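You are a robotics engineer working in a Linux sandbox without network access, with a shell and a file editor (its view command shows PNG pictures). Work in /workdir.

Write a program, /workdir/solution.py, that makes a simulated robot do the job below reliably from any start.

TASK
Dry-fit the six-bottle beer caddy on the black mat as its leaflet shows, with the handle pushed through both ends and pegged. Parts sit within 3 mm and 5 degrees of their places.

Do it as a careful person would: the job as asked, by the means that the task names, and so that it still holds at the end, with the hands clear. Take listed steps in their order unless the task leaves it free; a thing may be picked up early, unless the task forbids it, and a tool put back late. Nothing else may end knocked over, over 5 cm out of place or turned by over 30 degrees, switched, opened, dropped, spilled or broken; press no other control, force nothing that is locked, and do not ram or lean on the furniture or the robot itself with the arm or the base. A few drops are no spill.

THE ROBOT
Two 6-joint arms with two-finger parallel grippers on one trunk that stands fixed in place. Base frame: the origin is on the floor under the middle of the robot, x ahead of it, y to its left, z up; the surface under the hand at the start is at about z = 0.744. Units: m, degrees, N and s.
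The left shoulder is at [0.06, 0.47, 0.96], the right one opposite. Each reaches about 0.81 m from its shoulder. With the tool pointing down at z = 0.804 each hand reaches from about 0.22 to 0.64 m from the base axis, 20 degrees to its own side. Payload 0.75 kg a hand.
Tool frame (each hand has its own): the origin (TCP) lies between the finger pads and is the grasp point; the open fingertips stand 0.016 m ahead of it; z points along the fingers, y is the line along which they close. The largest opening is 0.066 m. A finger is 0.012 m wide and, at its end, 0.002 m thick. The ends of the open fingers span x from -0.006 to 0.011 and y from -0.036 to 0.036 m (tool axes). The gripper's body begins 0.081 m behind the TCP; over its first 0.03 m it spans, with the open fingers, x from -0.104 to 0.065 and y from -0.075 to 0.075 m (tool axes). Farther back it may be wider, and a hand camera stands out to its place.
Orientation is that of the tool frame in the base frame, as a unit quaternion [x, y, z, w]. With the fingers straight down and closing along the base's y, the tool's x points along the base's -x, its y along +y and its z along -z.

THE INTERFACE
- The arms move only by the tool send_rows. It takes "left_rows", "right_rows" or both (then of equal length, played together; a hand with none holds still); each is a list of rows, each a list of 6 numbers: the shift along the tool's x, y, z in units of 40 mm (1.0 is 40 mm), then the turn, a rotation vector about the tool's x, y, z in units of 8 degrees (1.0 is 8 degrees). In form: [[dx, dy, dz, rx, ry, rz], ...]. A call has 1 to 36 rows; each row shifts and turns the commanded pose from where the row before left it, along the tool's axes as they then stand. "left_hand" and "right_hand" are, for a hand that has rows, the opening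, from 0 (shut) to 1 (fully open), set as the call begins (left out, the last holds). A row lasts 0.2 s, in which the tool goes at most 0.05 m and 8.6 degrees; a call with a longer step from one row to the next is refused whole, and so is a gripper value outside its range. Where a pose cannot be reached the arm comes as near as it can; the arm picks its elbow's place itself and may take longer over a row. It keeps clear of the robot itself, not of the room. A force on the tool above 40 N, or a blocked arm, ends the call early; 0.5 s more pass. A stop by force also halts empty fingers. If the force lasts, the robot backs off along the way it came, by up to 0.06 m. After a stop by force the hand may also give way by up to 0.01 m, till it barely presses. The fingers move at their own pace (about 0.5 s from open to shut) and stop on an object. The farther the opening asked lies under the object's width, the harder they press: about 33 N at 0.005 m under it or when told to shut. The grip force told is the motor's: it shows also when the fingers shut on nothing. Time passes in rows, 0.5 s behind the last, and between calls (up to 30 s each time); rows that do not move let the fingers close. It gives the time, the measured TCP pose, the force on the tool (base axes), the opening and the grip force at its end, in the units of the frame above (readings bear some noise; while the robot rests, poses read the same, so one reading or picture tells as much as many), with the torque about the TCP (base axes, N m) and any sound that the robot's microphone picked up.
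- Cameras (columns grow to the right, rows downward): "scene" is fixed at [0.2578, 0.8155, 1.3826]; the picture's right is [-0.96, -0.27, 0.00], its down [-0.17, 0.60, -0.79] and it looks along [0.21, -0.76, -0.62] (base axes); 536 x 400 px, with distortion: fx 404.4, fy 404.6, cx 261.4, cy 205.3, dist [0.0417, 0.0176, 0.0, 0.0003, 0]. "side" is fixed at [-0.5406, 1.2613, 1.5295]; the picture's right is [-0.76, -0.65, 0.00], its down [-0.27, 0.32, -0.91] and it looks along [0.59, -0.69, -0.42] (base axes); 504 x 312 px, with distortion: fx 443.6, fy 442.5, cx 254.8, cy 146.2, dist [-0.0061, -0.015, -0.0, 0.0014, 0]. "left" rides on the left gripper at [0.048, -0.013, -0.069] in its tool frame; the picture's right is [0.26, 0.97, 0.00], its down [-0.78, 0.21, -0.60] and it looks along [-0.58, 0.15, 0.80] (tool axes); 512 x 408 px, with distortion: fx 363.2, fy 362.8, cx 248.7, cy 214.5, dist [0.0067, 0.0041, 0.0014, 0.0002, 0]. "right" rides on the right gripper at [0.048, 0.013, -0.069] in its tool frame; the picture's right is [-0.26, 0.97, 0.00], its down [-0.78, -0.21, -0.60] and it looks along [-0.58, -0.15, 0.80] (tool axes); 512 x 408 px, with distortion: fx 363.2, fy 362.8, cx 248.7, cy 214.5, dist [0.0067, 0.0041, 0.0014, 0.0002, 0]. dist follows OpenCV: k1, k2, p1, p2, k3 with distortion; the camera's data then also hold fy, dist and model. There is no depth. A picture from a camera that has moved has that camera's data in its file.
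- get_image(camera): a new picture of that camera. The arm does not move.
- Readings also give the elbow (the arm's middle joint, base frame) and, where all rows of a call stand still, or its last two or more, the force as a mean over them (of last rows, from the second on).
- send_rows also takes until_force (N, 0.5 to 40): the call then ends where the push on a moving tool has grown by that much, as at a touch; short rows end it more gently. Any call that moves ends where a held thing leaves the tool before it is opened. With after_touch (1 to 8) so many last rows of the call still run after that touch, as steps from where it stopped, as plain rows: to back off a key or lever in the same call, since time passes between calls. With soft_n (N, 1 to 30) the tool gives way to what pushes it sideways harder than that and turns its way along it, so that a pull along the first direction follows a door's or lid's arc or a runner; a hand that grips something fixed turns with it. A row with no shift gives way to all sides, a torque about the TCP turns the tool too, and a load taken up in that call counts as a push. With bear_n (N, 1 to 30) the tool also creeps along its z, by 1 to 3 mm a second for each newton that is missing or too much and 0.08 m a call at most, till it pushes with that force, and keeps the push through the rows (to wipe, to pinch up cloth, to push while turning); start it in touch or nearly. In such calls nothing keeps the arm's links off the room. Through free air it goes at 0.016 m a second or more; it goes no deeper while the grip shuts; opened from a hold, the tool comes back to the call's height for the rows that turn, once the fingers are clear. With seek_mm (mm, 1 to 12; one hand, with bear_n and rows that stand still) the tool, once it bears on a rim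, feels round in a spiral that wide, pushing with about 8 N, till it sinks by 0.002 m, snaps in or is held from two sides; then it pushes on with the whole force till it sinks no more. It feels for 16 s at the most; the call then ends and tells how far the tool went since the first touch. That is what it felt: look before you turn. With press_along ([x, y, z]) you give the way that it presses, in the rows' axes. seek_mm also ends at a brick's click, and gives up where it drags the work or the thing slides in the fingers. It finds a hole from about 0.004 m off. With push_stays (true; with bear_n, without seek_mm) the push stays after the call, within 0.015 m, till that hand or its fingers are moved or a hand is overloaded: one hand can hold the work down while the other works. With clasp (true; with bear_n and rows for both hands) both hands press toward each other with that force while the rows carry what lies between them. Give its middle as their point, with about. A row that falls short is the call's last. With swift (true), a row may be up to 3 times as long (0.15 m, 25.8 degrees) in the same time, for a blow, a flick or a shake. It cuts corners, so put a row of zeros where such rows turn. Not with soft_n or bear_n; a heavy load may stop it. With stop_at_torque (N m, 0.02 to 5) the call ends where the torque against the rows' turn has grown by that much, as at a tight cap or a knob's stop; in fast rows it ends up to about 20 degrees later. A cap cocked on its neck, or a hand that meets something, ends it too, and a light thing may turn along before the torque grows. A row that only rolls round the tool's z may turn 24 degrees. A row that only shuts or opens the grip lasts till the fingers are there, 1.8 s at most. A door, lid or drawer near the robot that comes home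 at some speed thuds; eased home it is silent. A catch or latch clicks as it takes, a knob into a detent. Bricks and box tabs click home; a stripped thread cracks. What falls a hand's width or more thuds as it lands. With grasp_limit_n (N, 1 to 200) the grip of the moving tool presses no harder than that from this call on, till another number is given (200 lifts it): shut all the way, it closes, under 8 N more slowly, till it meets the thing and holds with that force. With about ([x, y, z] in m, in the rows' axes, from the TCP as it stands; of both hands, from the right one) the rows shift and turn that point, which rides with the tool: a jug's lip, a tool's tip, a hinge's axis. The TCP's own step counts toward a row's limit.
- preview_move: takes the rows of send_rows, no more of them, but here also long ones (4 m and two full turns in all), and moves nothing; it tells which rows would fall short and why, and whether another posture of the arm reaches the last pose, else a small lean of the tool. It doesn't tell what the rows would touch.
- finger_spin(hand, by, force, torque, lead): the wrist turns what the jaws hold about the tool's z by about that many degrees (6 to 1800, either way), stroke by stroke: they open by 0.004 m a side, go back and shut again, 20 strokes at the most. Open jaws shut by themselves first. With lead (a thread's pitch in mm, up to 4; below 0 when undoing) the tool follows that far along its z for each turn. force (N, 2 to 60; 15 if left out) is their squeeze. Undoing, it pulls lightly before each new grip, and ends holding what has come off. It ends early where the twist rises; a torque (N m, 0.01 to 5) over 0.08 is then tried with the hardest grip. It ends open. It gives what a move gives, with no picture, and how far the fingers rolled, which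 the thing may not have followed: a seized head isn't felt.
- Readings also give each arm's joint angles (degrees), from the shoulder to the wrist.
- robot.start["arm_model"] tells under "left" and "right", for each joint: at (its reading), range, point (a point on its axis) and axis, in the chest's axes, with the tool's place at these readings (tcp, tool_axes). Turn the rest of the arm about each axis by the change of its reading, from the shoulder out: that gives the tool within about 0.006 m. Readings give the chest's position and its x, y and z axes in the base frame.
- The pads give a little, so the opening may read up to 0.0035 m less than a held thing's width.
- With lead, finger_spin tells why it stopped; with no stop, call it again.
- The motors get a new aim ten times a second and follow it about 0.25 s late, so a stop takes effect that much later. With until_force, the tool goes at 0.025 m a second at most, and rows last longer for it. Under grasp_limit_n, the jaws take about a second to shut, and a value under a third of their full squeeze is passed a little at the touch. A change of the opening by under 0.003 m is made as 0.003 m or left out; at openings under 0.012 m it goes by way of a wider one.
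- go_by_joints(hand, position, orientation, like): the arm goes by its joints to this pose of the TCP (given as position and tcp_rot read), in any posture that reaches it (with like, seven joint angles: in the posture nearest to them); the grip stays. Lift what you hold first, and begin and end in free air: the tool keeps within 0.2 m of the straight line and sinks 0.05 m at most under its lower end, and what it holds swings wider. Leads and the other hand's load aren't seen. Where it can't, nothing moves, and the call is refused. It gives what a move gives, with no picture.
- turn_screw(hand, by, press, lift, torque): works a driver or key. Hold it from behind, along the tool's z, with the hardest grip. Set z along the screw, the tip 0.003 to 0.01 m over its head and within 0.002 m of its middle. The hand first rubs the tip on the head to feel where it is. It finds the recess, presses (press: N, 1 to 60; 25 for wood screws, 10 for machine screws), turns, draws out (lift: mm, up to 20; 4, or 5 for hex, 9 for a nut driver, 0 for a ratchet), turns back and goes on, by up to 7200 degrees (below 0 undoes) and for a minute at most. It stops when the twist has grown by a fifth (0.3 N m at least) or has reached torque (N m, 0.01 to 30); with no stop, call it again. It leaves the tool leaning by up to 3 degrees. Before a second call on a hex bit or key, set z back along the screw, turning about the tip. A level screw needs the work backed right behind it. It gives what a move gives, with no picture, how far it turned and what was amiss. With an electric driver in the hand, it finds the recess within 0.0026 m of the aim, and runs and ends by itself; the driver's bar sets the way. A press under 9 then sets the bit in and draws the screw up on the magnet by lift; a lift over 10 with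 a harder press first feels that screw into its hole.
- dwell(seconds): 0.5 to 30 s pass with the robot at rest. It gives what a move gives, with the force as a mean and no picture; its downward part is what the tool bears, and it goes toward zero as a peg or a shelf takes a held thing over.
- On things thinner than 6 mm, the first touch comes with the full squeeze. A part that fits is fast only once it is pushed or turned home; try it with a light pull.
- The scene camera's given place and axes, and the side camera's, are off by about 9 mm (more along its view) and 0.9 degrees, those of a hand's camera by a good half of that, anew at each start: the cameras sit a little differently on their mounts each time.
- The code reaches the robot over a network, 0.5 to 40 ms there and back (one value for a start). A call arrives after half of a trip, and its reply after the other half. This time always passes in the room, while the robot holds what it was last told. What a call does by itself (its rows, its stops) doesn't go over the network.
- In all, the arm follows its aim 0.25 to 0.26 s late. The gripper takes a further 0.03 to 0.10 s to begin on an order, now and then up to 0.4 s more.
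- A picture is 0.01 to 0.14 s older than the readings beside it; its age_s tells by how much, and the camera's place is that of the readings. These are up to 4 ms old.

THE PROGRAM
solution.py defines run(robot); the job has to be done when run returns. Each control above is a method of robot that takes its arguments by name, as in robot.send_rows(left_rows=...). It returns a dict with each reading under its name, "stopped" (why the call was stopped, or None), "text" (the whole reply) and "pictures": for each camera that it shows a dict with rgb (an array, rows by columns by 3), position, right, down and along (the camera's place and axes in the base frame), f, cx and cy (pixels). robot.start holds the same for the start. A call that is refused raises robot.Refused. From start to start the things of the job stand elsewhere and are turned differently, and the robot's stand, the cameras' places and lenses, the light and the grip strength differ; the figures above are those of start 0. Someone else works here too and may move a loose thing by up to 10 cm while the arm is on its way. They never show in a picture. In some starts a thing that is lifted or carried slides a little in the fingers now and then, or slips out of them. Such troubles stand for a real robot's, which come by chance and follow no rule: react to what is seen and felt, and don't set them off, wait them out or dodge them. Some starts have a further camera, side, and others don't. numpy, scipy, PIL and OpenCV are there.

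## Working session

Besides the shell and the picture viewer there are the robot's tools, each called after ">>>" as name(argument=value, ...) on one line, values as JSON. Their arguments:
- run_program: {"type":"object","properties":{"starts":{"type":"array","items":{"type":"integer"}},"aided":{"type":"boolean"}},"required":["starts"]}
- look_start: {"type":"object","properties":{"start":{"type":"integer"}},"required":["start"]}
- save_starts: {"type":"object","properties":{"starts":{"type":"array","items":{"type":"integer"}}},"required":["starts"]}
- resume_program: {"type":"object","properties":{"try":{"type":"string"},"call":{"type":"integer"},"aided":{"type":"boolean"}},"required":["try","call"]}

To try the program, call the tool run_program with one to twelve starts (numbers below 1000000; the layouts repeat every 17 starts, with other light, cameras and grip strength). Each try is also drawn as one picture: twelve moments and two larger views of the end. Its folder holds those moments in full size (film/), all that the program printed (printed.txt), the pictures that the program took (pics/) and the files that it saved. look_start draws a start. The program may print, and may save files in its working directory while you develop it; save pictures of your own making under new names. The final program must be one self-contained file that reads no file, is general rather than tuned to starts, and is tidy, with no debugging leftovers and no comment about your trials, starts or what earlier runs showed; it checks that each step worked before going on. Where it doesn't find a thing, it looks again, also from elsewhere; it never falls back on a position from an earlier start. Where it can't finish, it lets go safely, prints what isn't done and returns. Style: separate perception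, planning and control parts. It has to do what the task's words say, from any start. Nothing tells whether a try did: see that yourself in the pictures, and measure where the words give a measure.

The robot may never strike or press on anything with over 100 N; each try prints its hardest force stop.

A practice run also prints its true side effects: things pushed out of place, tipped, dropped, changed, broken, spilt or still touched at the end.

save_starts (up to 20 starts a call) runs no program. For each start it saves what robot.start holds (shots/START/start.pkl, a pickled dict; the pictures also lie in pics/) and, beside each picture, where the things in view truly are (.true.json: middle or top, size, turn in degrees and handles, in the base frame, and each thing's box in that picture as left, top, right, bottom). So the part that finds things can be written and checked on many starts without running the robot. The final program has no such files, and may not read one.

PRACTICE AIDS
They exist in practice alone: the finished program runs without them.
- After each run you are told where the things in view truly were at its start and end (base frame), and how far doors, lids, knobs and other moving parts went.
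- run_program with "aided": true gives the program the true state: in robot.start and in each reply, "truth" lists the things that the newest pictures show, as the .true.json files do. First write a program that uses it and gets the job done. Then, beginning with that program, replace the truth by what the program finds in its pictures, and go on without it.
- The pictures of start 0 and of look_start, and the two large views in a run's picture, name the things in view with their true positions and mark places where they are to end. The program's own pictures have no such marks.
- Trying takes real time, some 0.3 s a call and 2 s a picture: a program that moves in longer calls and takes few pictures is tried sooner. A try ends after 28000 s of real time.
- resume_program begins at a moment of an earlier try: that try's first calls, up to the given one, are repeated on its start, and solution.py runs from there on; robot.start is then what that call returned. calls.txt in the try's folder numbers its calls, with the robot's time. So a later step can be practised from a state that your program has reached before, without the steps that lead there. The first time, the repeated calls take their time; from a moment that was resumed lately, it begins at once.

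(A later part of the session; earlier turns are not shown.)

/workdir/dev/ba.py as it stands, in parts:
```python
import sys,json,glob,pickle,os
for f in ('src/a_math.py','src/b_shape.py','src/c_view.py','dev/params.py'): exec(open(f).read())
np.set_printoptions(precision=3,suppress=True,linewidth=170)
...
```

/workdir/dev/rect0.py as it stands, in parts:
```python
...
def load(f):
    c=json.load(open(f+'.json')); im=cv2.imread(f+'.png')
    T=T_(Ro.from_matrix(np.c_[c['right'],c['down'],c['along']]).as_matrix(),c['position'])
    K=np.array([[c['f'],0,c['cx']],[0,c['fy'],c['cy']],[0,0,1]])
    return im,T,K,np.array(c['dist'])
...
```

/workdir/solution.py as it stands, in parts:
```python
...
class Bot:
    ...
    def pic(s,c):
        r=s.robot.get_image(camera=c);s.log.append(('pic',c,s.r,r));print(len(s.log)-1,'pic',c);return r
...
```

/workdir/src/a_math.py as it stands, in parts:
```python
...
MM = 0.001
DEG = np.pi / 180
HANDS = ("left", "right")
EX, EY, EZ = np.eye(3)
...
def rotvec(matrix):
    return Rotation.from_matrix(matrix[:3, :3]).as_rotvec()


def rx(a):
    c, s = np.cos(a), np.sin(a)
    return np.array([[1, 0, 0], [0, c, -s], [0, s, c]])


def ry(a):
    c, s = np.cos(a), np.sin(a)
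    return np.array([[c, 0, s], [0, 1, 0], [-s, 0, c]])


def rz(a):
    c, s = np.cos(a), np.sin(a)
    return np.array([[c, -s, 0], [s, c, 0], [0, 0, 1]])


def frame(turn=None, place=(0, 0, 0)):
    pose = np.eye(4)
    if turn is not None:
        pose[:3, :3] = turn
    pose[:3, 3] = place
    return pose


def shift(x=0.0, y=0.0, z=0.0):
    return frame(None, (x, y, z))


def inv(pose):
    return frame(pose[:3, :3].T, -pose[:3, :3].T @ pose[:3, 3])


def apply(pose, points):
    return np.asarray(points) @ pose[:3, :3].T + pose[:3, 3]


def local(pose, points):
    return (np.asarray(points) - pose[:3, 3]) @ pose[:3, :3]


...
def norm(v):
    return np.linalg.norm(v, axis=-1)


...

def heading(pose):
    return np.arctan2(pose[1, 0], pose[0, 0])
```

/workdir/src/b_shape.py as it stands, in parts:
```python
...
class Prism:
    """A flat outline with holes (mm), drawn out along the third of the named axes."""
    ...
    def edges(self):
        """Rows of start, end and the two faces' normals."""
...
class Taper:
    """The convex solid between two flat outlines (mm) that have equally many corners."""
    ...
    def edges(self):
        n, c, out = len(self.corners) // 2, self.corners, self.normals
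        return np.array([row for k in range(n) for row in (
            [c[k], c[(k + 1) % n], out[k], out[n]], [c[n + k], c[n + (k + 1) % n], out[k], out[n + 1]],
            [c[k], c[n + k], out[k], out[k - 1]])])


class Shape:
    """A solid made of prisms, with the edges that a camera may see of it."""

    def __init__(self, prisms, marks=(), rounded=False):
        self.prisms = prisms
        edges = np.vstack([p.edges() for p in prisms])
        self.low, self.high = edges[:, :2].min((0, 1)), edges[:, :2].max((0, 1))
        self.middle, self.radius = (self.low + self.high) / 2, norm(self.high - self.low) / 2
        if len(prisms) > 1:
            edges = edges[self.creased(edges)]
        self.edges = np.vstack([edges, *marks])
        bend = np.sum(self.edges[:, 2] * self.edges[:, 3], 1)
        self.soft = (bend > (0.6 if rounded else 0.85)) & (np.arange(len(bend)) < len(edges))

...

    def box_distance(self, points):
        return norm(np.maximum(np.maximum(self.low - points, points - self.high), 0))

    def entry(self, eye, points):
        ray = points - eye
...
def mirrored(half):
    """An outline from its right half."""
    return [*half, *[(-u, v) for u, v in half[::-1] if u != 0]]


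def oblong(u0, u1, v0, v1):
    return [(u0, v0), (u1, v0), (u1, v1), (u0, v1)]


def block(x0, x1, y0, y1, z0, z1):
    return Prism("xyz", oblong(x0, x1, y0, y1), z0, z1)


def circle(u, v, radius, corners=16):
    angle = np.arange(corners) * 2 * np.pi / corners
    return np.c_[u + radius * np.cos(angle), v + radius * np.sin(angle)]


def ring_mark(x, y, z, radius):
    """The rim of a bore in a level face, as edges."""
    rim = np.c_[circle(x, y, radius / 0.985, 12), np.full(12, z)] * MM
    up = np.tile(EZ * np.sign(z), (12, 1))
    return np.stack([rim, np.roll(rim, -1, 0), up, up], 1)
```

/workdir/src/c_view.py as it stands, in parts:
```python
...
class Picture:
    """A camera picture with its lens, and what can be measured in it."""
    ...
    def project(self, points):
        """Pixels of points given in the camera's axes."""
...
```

View /workdir/v/a.png

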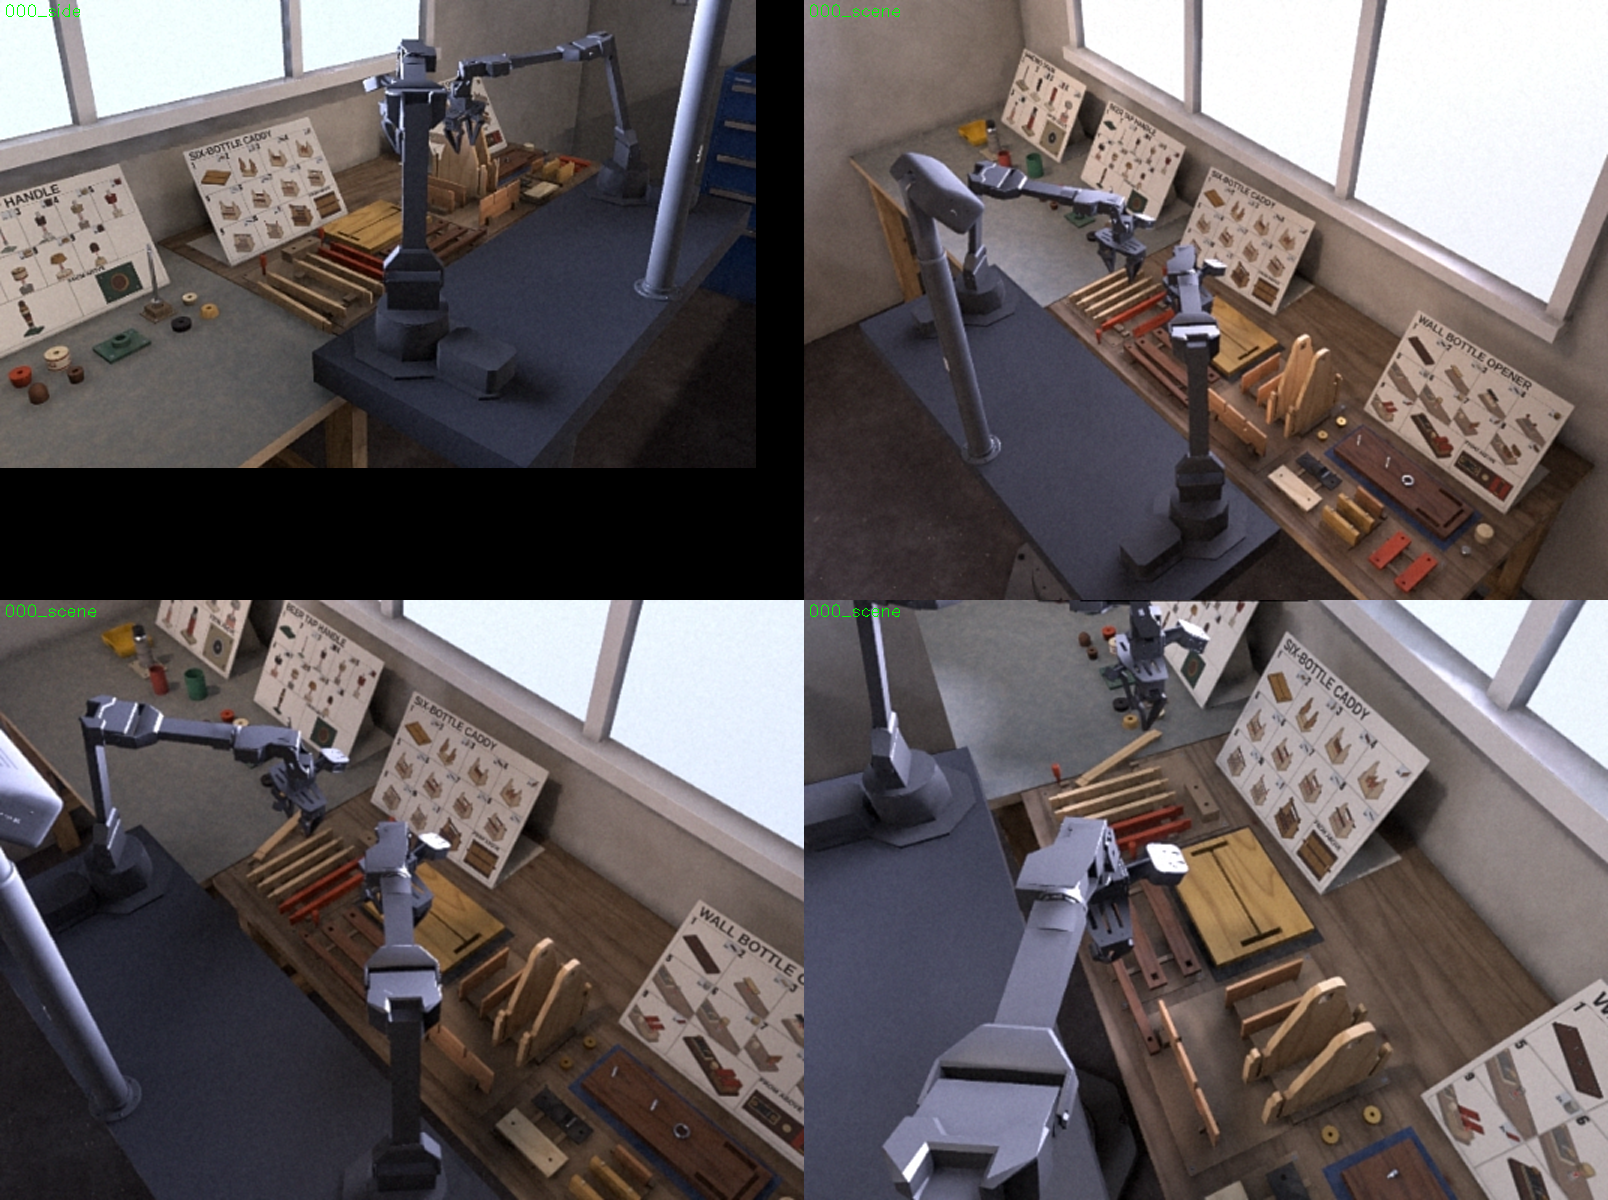

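```bash
cd /workdir && python3 - <<'E'
s=open('src/b_shape.py').read()
s=s.replace('''    def __init__(self, prisms, marks=(), rounded=False):
        self.prisms = prisms
''','''    def __init__(self, prisms, marks=(), rounded=False, boxes=None):
        self.prisms = prisms
        self.boxes = boxes or Boxes.join([Boxes.around(p) for p in prisms])
''')
s=s.replace('''class Shape:
''','''class Boxes:
    """A set of boxes; their poses may have leading axes, for many placings at once."""

    def __init__(self, poses, halves):
        self.poses, self.halves = poses, halves

    @staticmethod
    def spanning(*bounds):
        """Upright boxes, each from its bounds (x0, x1, y0, y1, z0, z1) in mm."""
        bounds = np.array(bounds, float).reshape(-1, 3, 2) * MM
        return Boxes(np.array([shift(*middle) for middle in bounds.mean(2)]), np.ptp(bounds, axis=2) / 2)

    @staticmethod
    def around(prism):
        corners = prism.edges()[:, :2] / MM
        return Boxes.spanning(np.c_[corners.min((0, 1)), corners.max((0, 1))].ravel())

    @staticmethod
    def join(sets):
        lead = np.broadcast_shapes(*[s.poses.shape[:-3] for s in sets])
        return Boxes(np.concatenate([np.broadcast_to(s.poses, lead + s.poses.shape[-3:]) for s in sets], -3),
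                     np.vstack([s.halves for s in sets]))

    def at(self, poses):
        return Boxes(np.asarray(poses)[..., None, :, :] @ self.poses, self.halves)

    def grown(self, margin):
        return Boxes(self.poses, self.halves + margin)

    def bounds(self, margin=0.0):
        extent = np.einsum("...ij,...j->...i", np.abs(self.poses[..., :3, :3]), self.halves) + margin
        return self.poses[..., :3, 3] - extent, self.poses[..., :3, 3] + extent

    def clearance(self, other, enough):
        """For each placing, the least gap to the other boxes (negative in overlap), up to enough."""
        lead = np.broadcast_shapes(self.poses.shape[:-3], other.poses.shape[:-3])
        a, b = (np.broadcast_to(s.poses, lead + s.poses.shape[-3:]).reshape(-1, *s.poses.shape[-3:])
                for s in (self, other))
        a0, a1, b0, b1 = (np.broadcast_to(side, lead + side.shape[-2:]).reshape(-1, *side.shape[-2:])
                          for side in (*self.bounds(enough), *other.bounds()))
        out = np.full(len(a), float(enough))
        for first in range(0, len(a), 400):
            rows = slice(first, first + 400)
            n, j = np.nonzero(np.all((a0[rows].min(1)[:, None] < b1[rows]) & (a1[rows].max(1)[:, None] > b0[rows]), 2))
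            n += first
            pair, i = np.nonzero(np.all((a0[n] < b1[n, j][:, None]) & (a1[n] > b0[n, j][:, None]), 2))
            n, j = n[pair], j[pair]
            np.minimum.at(out, n, self.separation(a[n, i], self.halves[i], b[n, j], other.halves[j], enough))
        return out.reshape(lead)

    @staticmethod
    def separation(a, half_a, b, half_b, enough):
        """The widest gap along the fifteen axes that can part two boxes."""
        turn = a[:, :3, :3].transpose(0, 2, 1) @ b[:, :3, :3]
        step = np.einsum("nji,nj->ni", a[:, :3, :3], b[:, :3, 3] - a[:, :3, 3])
        size = np.abs(turn)
        out = np.maximum((np.abs(step) - half_a - np.einsum("nij,nj->ni", size, half_b)).max(1, initial=-1),
                         (np.abs(np.einsum("ni,nij->nj", step, turn)) - half_b
                          - np.einsum("ni,nij->nj", half_a, size)).max(1, initial=-1))
        near = out < enough
        turn, step, size, half_a, half_b = (v[near] for v in (turn, step, size, half_a, half_b))
        i, j = [1, 2, 0], [2, 0, 1]
        apart = (np.abs(step[:, j, None] * turn[:, i] - step[:, i, None] * turn[:, j])
                 - half_a[:, i, None] * size[:, j] - half_a[:, j, None] * size[:, i]
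                 - half_b[:, None, i] * size[:, :, j] - half_b[:, None, j] * size[:, :, i])
        length = np.sqrt(np.maximum(1 - turn ** 2, 1e-9))
        out[near] = np.maximum(out[near], np.where(length > 0.05, apart / length, -1).max((1, 2), initial=-1))
        return out

    def entry(self, eye, points):
        """How far (0 to 1) each ray from the eye to a point gets before it enters a box; inf if never."""
        turns = self.poses[:, :3, :3]
        start = np.einsum("kji,kj->ki", turns, eye - self.poses[:, :3, 3])[:, None]
        ray = (points - eye) @ turns
        ray = np.where(np.abs(ray) < 1e-12, 1e-12, ray)
        t0, t1 = (-self.halves[:, None] - start) / ray, (self.halves[:, None] - start) / ray
        enters = np.minimum(t0, t1).max(2)
        return np.where((enters > 0) & (enters < np.minimum(np.maximum(t0, t1).min(2), 1)), enters, np.inf).min(0)


class Shape:
''')
s=s.replace('''    def box_distance(self, points):
        return norm(np.maximum(np.maximum(self.low - points, points - self.high), 0))

''','')
open('src/b_shape.py','w').write(s)
s=open('src/a_math.py').read()
s=s.replace('''def rx(a):
    c, s = np.cos(a), np.sin(a)
    return np.array([[1, 0, 0], [0, c, -s], [0, s, c]])


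def ry(a):
    c, s = np.cos(a), np.sin(a)
    return np.array([[c, 0, s], [0, 1, 0], [-s, 0, c]])


def rz(a):
    c, s = np.cos(a), np.sin(a)
    return np.array([[c, -s, 0], [s, c, 0], [0, 0, 1]])


def frame(turn=None, place=(0, 0, 0)):
    pose = np.eye(4)
    if turn is not None:
        pose[:3, :3] = turn
    pose[:3, 3] = place
    return pose
''','''def spin(axis, angles):
    """Turns about one of the three axes."""
    i, j = (axis + 1) % 3, (axis + 2) % 3
    out = np.zeros(np.shape(angles) + (3, 3))
    out[..., axis, axis] = 1
    out[..., i, i] = out[..., j, j] = np.cos(angles)
    out[..., j, i] = np.sin(angles)
    out[..., i, j] = -out[..., j, i]
    return out


def rx(angles):
    return spin(0, angles)


def ry(angles):
    return spin(1, angles)


def rz(angles):
    return spin(2, angles)


def frame(turn=np.eye(3), place=(0, 0, 0)):
    pose = np.zeros(np.broadcast_shapes(np.shape(turn)[:-2], np.shape(place)[:-1]) + (4, 4))
    pose[..., :3, :3], pose[..., :3, 3], pose[..., 3, 3] = turn, place, 1
    return pose
''')
s=s.replace("return frame(None, (x, y, z))","return frame(place=(x, y, z))")
s=s.replace('''    return frame(pose[:3, :3].T, -pose[:3, :3].T @ pose[:3, 3])
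''','''    back = np.swapaxes(pose[..., :3, :3], -1, -2)
    return frame(back, -(back @ pose[..., :3, 3:])[..., 0])
''')
s=s.replace("from_matrix(matrix[:3, :3])","from_matrix(matrix[..., :3, :3])")
s=s.replace('''def heading(pose):''','''def moved(poses, offset):
    """Poses shifted by an offset in their parent's axes."""
    return frame(place=offset) @ poses


def grid(*values):
    """Every combination of the values, as one flat array for each."""
    return [column.ravel() for column in np.meshgrid(*values, indexing="ij")]


def heading(pose):''')
open('src/a_math.py','w').write(s)
E
cat > src/bb_robot.py <<'E'


# ---------------------------------------------------------------- the robot

FULL_OPEN = 66 * MM
PAD = np.array([3.5, 0, 11]) * MM  # the middle of the patch with which the fingers hold, in the tool's axes


def finger_shape(side):
    """One finger, with the inner edge of its tip at y = 0."""
    def flanks(z):
        return -1.3 - 0.38 * (16 - z), 8.55 + 0.185 * (16 - z)

    def faces(x, z):
        return side * 0.1085 * (16 - z), side * (1.15 + 0.438 * (16 - z) + 0.18 * (x - 3.2))

    def section(x0, x1, z):
        return [(x, faces(x, z)[k], z) for x, k in ((x0, 0), (x1, 0), (x1, 1), (x0, 1))]

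    apex, root = -1.6, -36
    (a0, b0), (a1, b1), (a2, b2) = flanks(16), flanks(apex), flanks(root)
    levels = [16, 11, 5, -3, -17, root]
    slices = [(*flanks(z0), *sorted([faces(0, z1)[0], faces(flanks(z0)[1], z0)[1]]), z0, z1)
              for z1, z0 in zip(levels, levels[1:])]
    shape = Shape([Taper(section(a0, b0, 16), section(a1, b1, apex)),
                   Taper(section(a1, 2, apex), section(a2, a2 + 2 - a1, root)),
                   Taper(section(2, b1, apex), section(b2 + 2 - b1, b2, root))],
                  boxes=Boxes.spanning(*slices, (-30, 28, *sorted([side * 4, side * 27]), -72, root)))
    z = shape.edges[:, :2, 2]
    outer = (np.ptp(z, axis=1) > MM) | (z[:, 0] > 0.01)
    shape.edges, shape.soft = shape.edges[outer], shape.soft[outer]
    return shape


FINGERS = {side: finger_shape(side) for side in (1, -1)}


class Linkage:
    """The geometry of one arm. Joint angles are six numbers, or rows of them."""

    UPPER, FOREARM, HAND = np.array([0.0595, 0, 0.3]), 0.3, 0.1997
    LIMITS = np.array([[-110, 110], [-95, 68], [20, 165], [-168, 168], [14, 121], [-168, 168]]) * DEG
    LINKS = [Boxes.spanning((-30, 30, -50, 50, -30, 310), (0, 85, -55, 55, 270, 330)),
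             Boxes.spanning((-30, 30, -50, 50, -25, 90), (-30, 30, -32, 32, 90, 200), (-30, 30, -42, 42, 200, 320)),
             Boxes.spanning((-30, 55, -36, 36, -20, 45))]

    def __init__(self, name):
        side = 1 if name == "left" else -1
        self.shoulder = np.array([0.06, 0.47 * side, 0.96])
        self.signs = np.array([-side, 1, 1, -side, 1, -side], float)
        self.palm = Boxes.spanning((-30, 30, -75, 75, -102, -72), (-27, 27, -36, 36, -160, -102),
                                   (25, 66, *sorted([-side * 1, -side * 25]), -95, -67),
                                   (-105, -57, -23, 23, -137, -81), (-60, -25, -20, 20, -150, -100))

    def frames(self, q):
        """The poses of the upper arm, the forearm, the wrist and the tool."""
        q = np.moveaxis(q * self.signs, -1, 0)
        upper = rz(q[0]) @ ry(q[1])
        elbow = self.shoulder + upper @ self.UPPER
        fore = upper @ ry(q[2])
        middle = elbow + fore[..., 2] * self.FOREARM
        wrist = fore @ rz(q[3]) @ ry(q[4])
        return (frame(upper, self.shoulder), frame(fore, elbow), frame(wrist, middle),
                frame(wrist @ rz(q[5]), middle + wrist[..., 2] * self.HAND))

    def tool(self, q):
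        return self.frames(q)[3]

    def screws(self, q):
        """What a turn of each joint does to the tool: columns of shift and turn about the base's origin."""
        upper, fore, wrist, _ = self.frames(q)
        axes = np.array([EZ, upper[:3, 1], fore[:3, 1], fore[:3, 2], wrist[:3, 1], wrist[:3, 2]]) * self.signs[:, None]
        points = np.array([link[:3, 3] for link in (upper, upper, fore, wrist, wrist, wrist)])
        return np.vstack([np.cross(points, axes).T, axes.T])

    def loads(self, q):
        """The torques that the arm's weight puts on its joints."""
        upper, fore, wrist, tool = self.frames(q)
        masses = [(2, 0.79, apply(upper, [0.02, 0, 0.2])), (3, 0.73, apply(fore, [0, 0, 0.185])),
                  (5, 0.12, apply(wrist, [0, 0, 0.045])), (6, 0.84, apply(tool, [-0.012, 0, -0.105]))]
        screws = self.screws(q)
        return sum(-9.81 * mass * (np.arange(6) < borne) * (np.r_[EZ, np.cross(point, EZ)] @ screws)
                   for borne, mass, point in masses)

    def joints(self, tools):
        """The joint angles for tool poses, with the elbow up; out of reach, those of the stretched arm."""
        wrist = tools[..., :3, 3] - tools[..., :3, 2] * self.HAND - self.shoulder
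        upper, kink = norm(self.UPPER), np.arctan2(self.UPPER[0], self.UPPER[2])
        bend = np.arccos(np.clip((norm(wrist) ** 2 - upper ** 2 - self.FOREARM ** 2) / (2 * upper * self.FOREARM), -1, 1))
        swing = np.arctan2(wrist[..., 1], wrist[..., 0])
        lean = (np.arctan2(norm(wrist[..., :2]), wrist[..., 2])
                - np.arctan2(self.FOREARM * np.sin(bend), upper + self.FOREARM * np.cos(bend)))
        rest = np.swapaxes(rz(swing) @ ry(lean + bend), -1, -2) @ tools[..., :3, :3]
        return np.stack([swing, lean - kink, bend + kink, np.arctan2(rest[..., 1, 2], rest[..., 0, 2]),
                         np.arccos(np.clip(rest[..., 2, 2], -1, 1)),
                         np.arctan2(rest[..., 2, 1], -rest[..., 2, 0])], -1) * self.signs

    def leeway(self, q):
        """How far the joints are from the nearest of their limits; negative beyond."""
        return np.minimum(q - self.LIMITS[:, 0], self.LIMITS[:, 1] - q).min(-1)

    def hand(self, opening):
        """The gripper's boxes, in the tool's axes."""
        return Boxes.join([self.palm.grown(2 * MM), *[FINGERS[side].boxes.at(shift(y=side * opening / 2)) for side in FINGERS]])

    def links(self, q):
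        return Boxes.join([boxes.at(pose) for boxes, pose in zip(self.LINKS, self.frames(q))])


TRUNK = Boxes.spanning((-300, 175, -620, 620, 700, 836), (-200, -80, -60, 60, 836, 1700), (-200, 40, -110, 110, 1450, 1700),
                       (-30, 150, 380, 560, 836, 915), (-30, 150, -560, -380, 836, 915))
E
cat > src/bc_kit.py <<'E'


# ---------------------------------------------------------------- the kit and its bench

QUARTER = rz(90 * DEG)
TURNS_Z = [np.eye(4), frame(rz(np.pi))]
TURNS_XZ = TURNS_Z + [frame(rx(np.pi)), frame(ry(np.pi))]
MORTISE, CROSSING, SLOT, POST, BORE = 112, 35.85, 76.1, 84.5, 128.7  # mm from the floor's middle


class Kind:
    """One sort of part: its solid, the turns that leave it unchanged, and its places in the floor's axes."""

    def __init__(self, name, shape, twins, places, red=False):
        self.name, self.shape, self.twins, self.places, self.red = name, shape, twins, places, red


def placed(turn, x, y, z):
    return frame(turn, np.array([x, y, z]) * MM)


def floor_kind():
    inner, outer = MORTISE - 6.4, MORTISE + 6.4
    mortises = [oblong(s * inner, s * outer, -40.5, 40.5) for s in (1, -1)]
    with_groove = mirrored([(inner, -3.4), (inner, -40.5), (outer, -40.5), (outer, 40.5), (inner, 40.5), (inner, 3.4)])
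    outline = oblong(-132, 132, -95, 95)
    shape = Shape([Prism("xyz", outline, -18, -6, mortises), Prism("xyz", outline, -6, 0, [with_groove])],
                  boxes=Boxes.spanning((-132, 132, -95, 95, -18, 0)))
    return Kind("floor", shape, TURNS_Z, [])


def panel_kind():
    half = [(38, -16), (40, -14), (40, 0), (95, 0), (95, 90), (89.4, 90), (89.4, 103), (87.4, 105), (81.6, 105),
            (79.6, 103), (79.6, 12), (72.6, 12), (72.6, 88.5), (71.1, 90), (63.7, 90), (63.7, 106), (27.8, 206.8),
            (27.3, 222.5), (21.2, 235), (8, 240)]
    side = Boxes.join([Boxes.spanning((79.6, 89.4, -6, 6, 90, 105)),
                       Boxes.spanning((-30, 0, -6, 6, 0, 107)).at(placed(ry(-np.arctan2(35.9, 100.8)), 63.7, 0, 106))])
    boxes = Boxes.join([Boxes.spanning((-40, 40, -6, 6, -16, 0), (-95, 95, -6, 6, 0, 90), (-63.7, 63.7, -6, 6, 90, 106),
                                       (-27.8, 27.8, -6, 6, 106, 240)), *[side.at(turn) for turn in TURNS_Z]])
    shape = Shape([Prism("xzy", mirrored(half), -6, 6, [oblong(-9.7, 9.7, 207.1, 226.6)])], boxes=boxes)
    return Kind("end panel", shape, TURNS_Z, [placed(QUARTER, s * MORTISE, 0, 0) for s in (1, -1)])


def long_divider_kind():
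    outer, inner = CROSSING + 3.45, CROSSING - 3.45
    half = [(102, 0), (105, 3), (105, 76), (outer + 2, 76), (outer, 74), (outer, 41), (inner, 41), (inner, 74),
            (inner - 2, 76)]
    return Kind("long divider", Shape([Prism("xzy", mirrored(half), -3, 3)]), TURNS_Z, [placed(np.eye(3), 0, 0, -6)])


def short_divider_kind():
    half = [(3.5, 35.5), (3.5, 2), (5.5, 0), (67.5, 0), (67.5, 70)]
    return Kind("short divider", Shape([Prism("xzy", mirrored(half), -3, 3)]), TURNS_Z,
                [placed(QUARTER, s * CROSSING, 0, 0) for s in (1, -1)])


def slat_kind(name, heights, red):
    shape = Shape([Prism("xyz", mirrored([(105.2, -6), (105.2, -2.9), (124, -2.9), (124, 2.9), (105.2, 2.9), (105.2, 6)]), -13, 13)],
                  boxes=Boxes.spanning((-105.2, 105.2, -6, 6, -13, 13), (-124, 124, -2.9, 2.9, -13, 13)))
    return Kind(name, shape, TURNS_XZ, [placed(np.eye(3), 0, s * SLOT, z) for z in heights for s in (1, -1)], red)


def rail_kind():
    holes = [oblong(s * MORTISE - 6.7, s * MORTISE + 6.7, -5.6, 5.6) for s in (1, -1)]
    return Kind("top rail", Shape([Prism("xyz", oblong(-130, 130, -16, 16), -5.5, 5.5, holes)]), TURNS_XZ,
                [placed(np.eye(3), 0, s * POST, 95.5) for s in (1, -1)])


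def handle_kind():
    section = mirrored([(8.3, -9), (9, -8.3), (9, 8.3), (8.3, 9)])
    rims = [ring_mark(s * BORE, 0, z, 4.3) for s in (1, -1) for z in (9, -9)]
    return Kind("handle", Shape([Prism("yzx", section, -150.5, 150.5)], rims, rounded=True), TURNS_XZ,
                [placed(np.eye(3), 0, 0, 216.1)])


def peg_kind():
    shape = Shape([Prism("xyz", circle(0, 0, 7.5), 0, 25), Prism("xyz", circle(0, 0, 4), -26, 0)])
    return Kind("peg", shape, [frame(rz(k * 15 * DEG)) for k in range(24)],
                [placed(np.eye(3), s * BORE, 0, 225.1) for s in (1, -1)], red=True)


FLOOR, PANEL, LONG, SHORT = floor_kind(), panel_kind(), long_divider_kind(), short_divider_kind()
PALE, RED = slat_kind("pale slat", (25, 77), False), slat_kind("red slat", (51,), True)
RAIL, HANDLE, PEG = rail_kind(), handle_kind(), peg_kind()

# The bench's axes: the origin on the table under the mat's middle, x away from the robot, y to the left.
MAT = Shape([block(-108.5, 108.5, -154.5, 154.5, 0, 2)])
ON_MAT = placed(QUARTER.T, 0, 0, 20)
NOTCHES = 186.7 + 42.1 * np.arange(6)


def racks():
    """The plates and racks that are screwed to the bench."""
    walls = np.r_[171, np.c_[NOTCHES - 6.6, NOTCHES + 6.6].ravel(), 413]
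    comb = [(171, 4), *[(y, z) for a, b in walls.reshape(-1, 2) for y, z in ((a, 10), (a, 19.5), (b, 19.5), (b, 10))][1:-1],
            (413, 4)]
    spans = [(-223.5, -203.4), (-63.2, -43.2)]
    teeth = Boxes.spanning(*[(*span, a, b, 4, 19.5) for span in spans for a, b in walls.reshape(-1, 2)])
    slats = [block(-268, 62, 165, 422, 0, 4), block(27, 63, 189, 296, 4, 25)]
    rails = [block(-273, -119, -140, 140, 0, 4), *[block(-271, -122, s * 75, s * 85, 4, 12) for s in (1, -1)]]
    boards = [block(-266.5, 68, -416, -165, 0, 4),
              *[block(-101, 9, a, b, 4, 21.6) for a, b in ((-201.3, -183), (-261.3, -208.7), (-323, -268.7), (-386.8, -336.6), (-413, -400.2))],
              *[block(-217 + t * 3.7, -217 + t * 15.3, -290.5 + s * 59.5, -290.5 + s * 80, 4, 28) for s in (1, -1) for t in (1, -1)]]
    return [Shape(slats + [Prism("yzx", comb, *span) for span in spans], boxes=Boxes.join([teeth, Shape(slats).boxes])),
            Shape(rails), Shape(boards)]


RACKS = racks()
# Each part in its rack, with how loosely it lies there (m); the pegs have no rack that holds them.
RACKED = [(FLOOR, ON_MAT, 0.006), *[(PANEL, placed(np.eye(3), -47, y, 22), 0.001) for y in (-329.8, -393.5)],
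          (LONG, placed(QUARTER, -217, -290.5, 8), 0.001), *[(SHORT, placed(np.eye(3), -47, y, 6), 0.001) for y in (-205, -265)],
          *[(RED if k < 2 else PALE, placed(np.eye(3), -133, y, 23), 0.001) for k, y in enumerate(NOTCHES)],
          *[(RAIL, placed(QUARTER, x, 0, 17.5), 0.006) for x in (-140, -202)], (HANDLE, placed(QUARTER, -262, -10, 21), 0.012)]
# The table, the wall, the leaflet and the neighbours' things, none of which may be touched.
TABLE = Boxes.spanning((-310, 500, -1500, 1500, -60, 0))
SURROUNDINGS = Boxes.join([
    Boxes.spanning((330, 500, -1500, 1500, 0, 1200), (-310, 330, -1100, -432, 0, 45), (-310, 330, 600, 1500, 0, 140),
                   (130, 330, -1100, -470, 0, 260)),
    Boxes.spanning((0, 120, -50, 370, 0, 290)).at(placed(ry(28 * DEG), 135, 0, 0))])
E
cat > build.py <<'E'
# build.py [dev files...] -> solution.py
import sys,glob
src=''.join(open(f).read().rstrip('\n')+'\n' for f in sorted(glob.glob('src/*.py')))
if __name__=='__main__':
    for f in sys.argv[1:]: src+='\n\n'+open(f).read()
    open('solution.py','w').write(src);print(len(src.splitlines()),'lines')
E
cat > dev/lib.py <<'E'
import sys,json,glob,pickle,os
for f in sorted(glob.glob('/workdir/src/*.py')): exec(compile(open(f).read(),f,'exec'))
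np.set_printoptions(precision=3,suppress=True,linewidth=170)
def loaddata(f):
    f=f[:-4] if f.endswith('.png') else f
    d=json.load(open(f+'.json'));d['rgb']=cv2.imread(f+'.png')[...,::-1].copy();return d
def draw(pic,st,wt=None,s=1):
    im=cv2.resize(pic.rgb[...,::-1].astype(np.uint8),None,fx=s,fy=s,interpolation=cv2.INTER_CUBIC)
    for i in range(len(st.pixel)):
        t=st.normal[i,::-1]*[1,-1]*st.length[i]*0.3;c=(0,255,0) if wt is None or wt[i]>0.3 else (255,0,255)
        a,b=[tuple(np.round((((st.pixel[i]+k*t)+0.5)*s-0.5)*16).astype(int)) for k in(1,-1)]
        cv2.line(im,a,b,c,1,cv2.LINE_AA,4)
    return im
def wire(im,pic,cam,boxes,col=(0,255,255),s=1):
    C=np.array(np.meshgrid([-1,1],[-1,1],[-1,1],indexing='ij')).reshape(3,-1).T
    for T,h in zip(boxes.poses,boxes.halves):
        P=apply(T,C*h)
        for i in range(8):
            for b in (1,2,4):
                if i&b: continue
                L=local(cam,np.linspace(P[i],P[i|b],30));L=L[(L[:,2]>0.02)&(np.abs(L[:,:2]).max(1)<1.2*L[:,2])]
                if len(L)>1: cv2.polylines(im,[np.round((pic.project(L)+.5)*s*16-8).astype(np.int32)],False,col,1,cv2.LINE_AA,4)
    return im
def sheet(ims,cols,out):
    H=max(i.shape[0] for i in ims);W=max(i.shape[1] for i in ims);c=np.zeros((-(-len(ims)//cols)*H,cols*W,3),np.uint8)
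    for k,i in enumerate(ims): c[k//cols*H:k//cols*H+i.shape[0],k%cols*W:k%cols*W+i.shape[1]]=i
    cv2.imwrite(out,c)
E
cat > dev/t1.py <<'E'
exec(open('dev/lib.py').read())
ims=[]
for s,c in ((0,'side'),(9,'scene'),(14,'scene'),(0,'scene')):
    st=pickle.load(open(f'shots/{s}/start.pkl','rb'));pic=Picture(st['pictures'][c]);B=shift(.552,-.002+(.1 if s==14 else 0),.74)
    im=cv2.resize(pic.rgb[...,::-1].astype(np.uint8),None,fx=1.6,fy=1.6,interpolation=cv2.INTER_CUBIC)
    for h in HANDS:
        L=Linkage(h);q=np.delete(st[h+'_joint angles'],2)*DEG;T=L.tool(q)
        print(h,(T[:3,3]-st[h+'_position'])*1000,(L.joints(T)-q).round(6),L.loads(q))
        wire(im,pic,pic.told,L.links(q),s=1.6);wire(im,pic,pic.told,L.hand(.066).at(T),(0,255,0),1.6)
    wire(im,pic,pic.told,TRUNK,(255,0,255),1.6);wire(im,pic,pic.told,Boxes.join([TABLE,SURROUNDINGS]).at(B),(0,128,255),1.6)
    ims.append(im)
sheet(ims,2,'v/a.png')
E
python3 dev/t1.py
```

```text
left [-0.102  0.124 -0.307] [ 0. -0.  0.  0. -0.  0.] [ 0.     6.053  4.18   0.077  0.052 -0.001]
right [-0.127 -0.145  0.152] [ 0.  0. -0.  0.  0.  0.] [ 0.     7.275  4.164  0.065  0.059 -0.001]
left [0.084 0.095 0.166] [ 0. -0.  0.  0.  0. -0.] [ 0.     6.704  4.178  0.075  0.048 -0.001]
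right [-0.321 -0.171  0.422] [ 0. -0.  0. -0. -0. -0.] [ 0.     7.698  4.186  0.077  0.045 -0.001]
left [-0.242 -0.155  0.493] [-0.  0.  0. -0. -0.  0.] [ 0.     7.173  4.205  0.024  0.082 -0.   ]
right [-0.277 -0.057  0.087] [ 0. -0.  0.  0. -0.  0.] [ 0.     8.308  4.147  0.087  0.033 -0.001]
left [-0.102  0.124 -0.307] [ 0. -0.  0.  0. -0.  0.] [ 0.     6.053  4.18   0.077  0.052 -0.001]
right [-0.127 -0.145  0.152] [ 0.  0. -0.  0.  0.  0.] [ 0.     7.275  4.164  0.065  0.059 -0.001]
```

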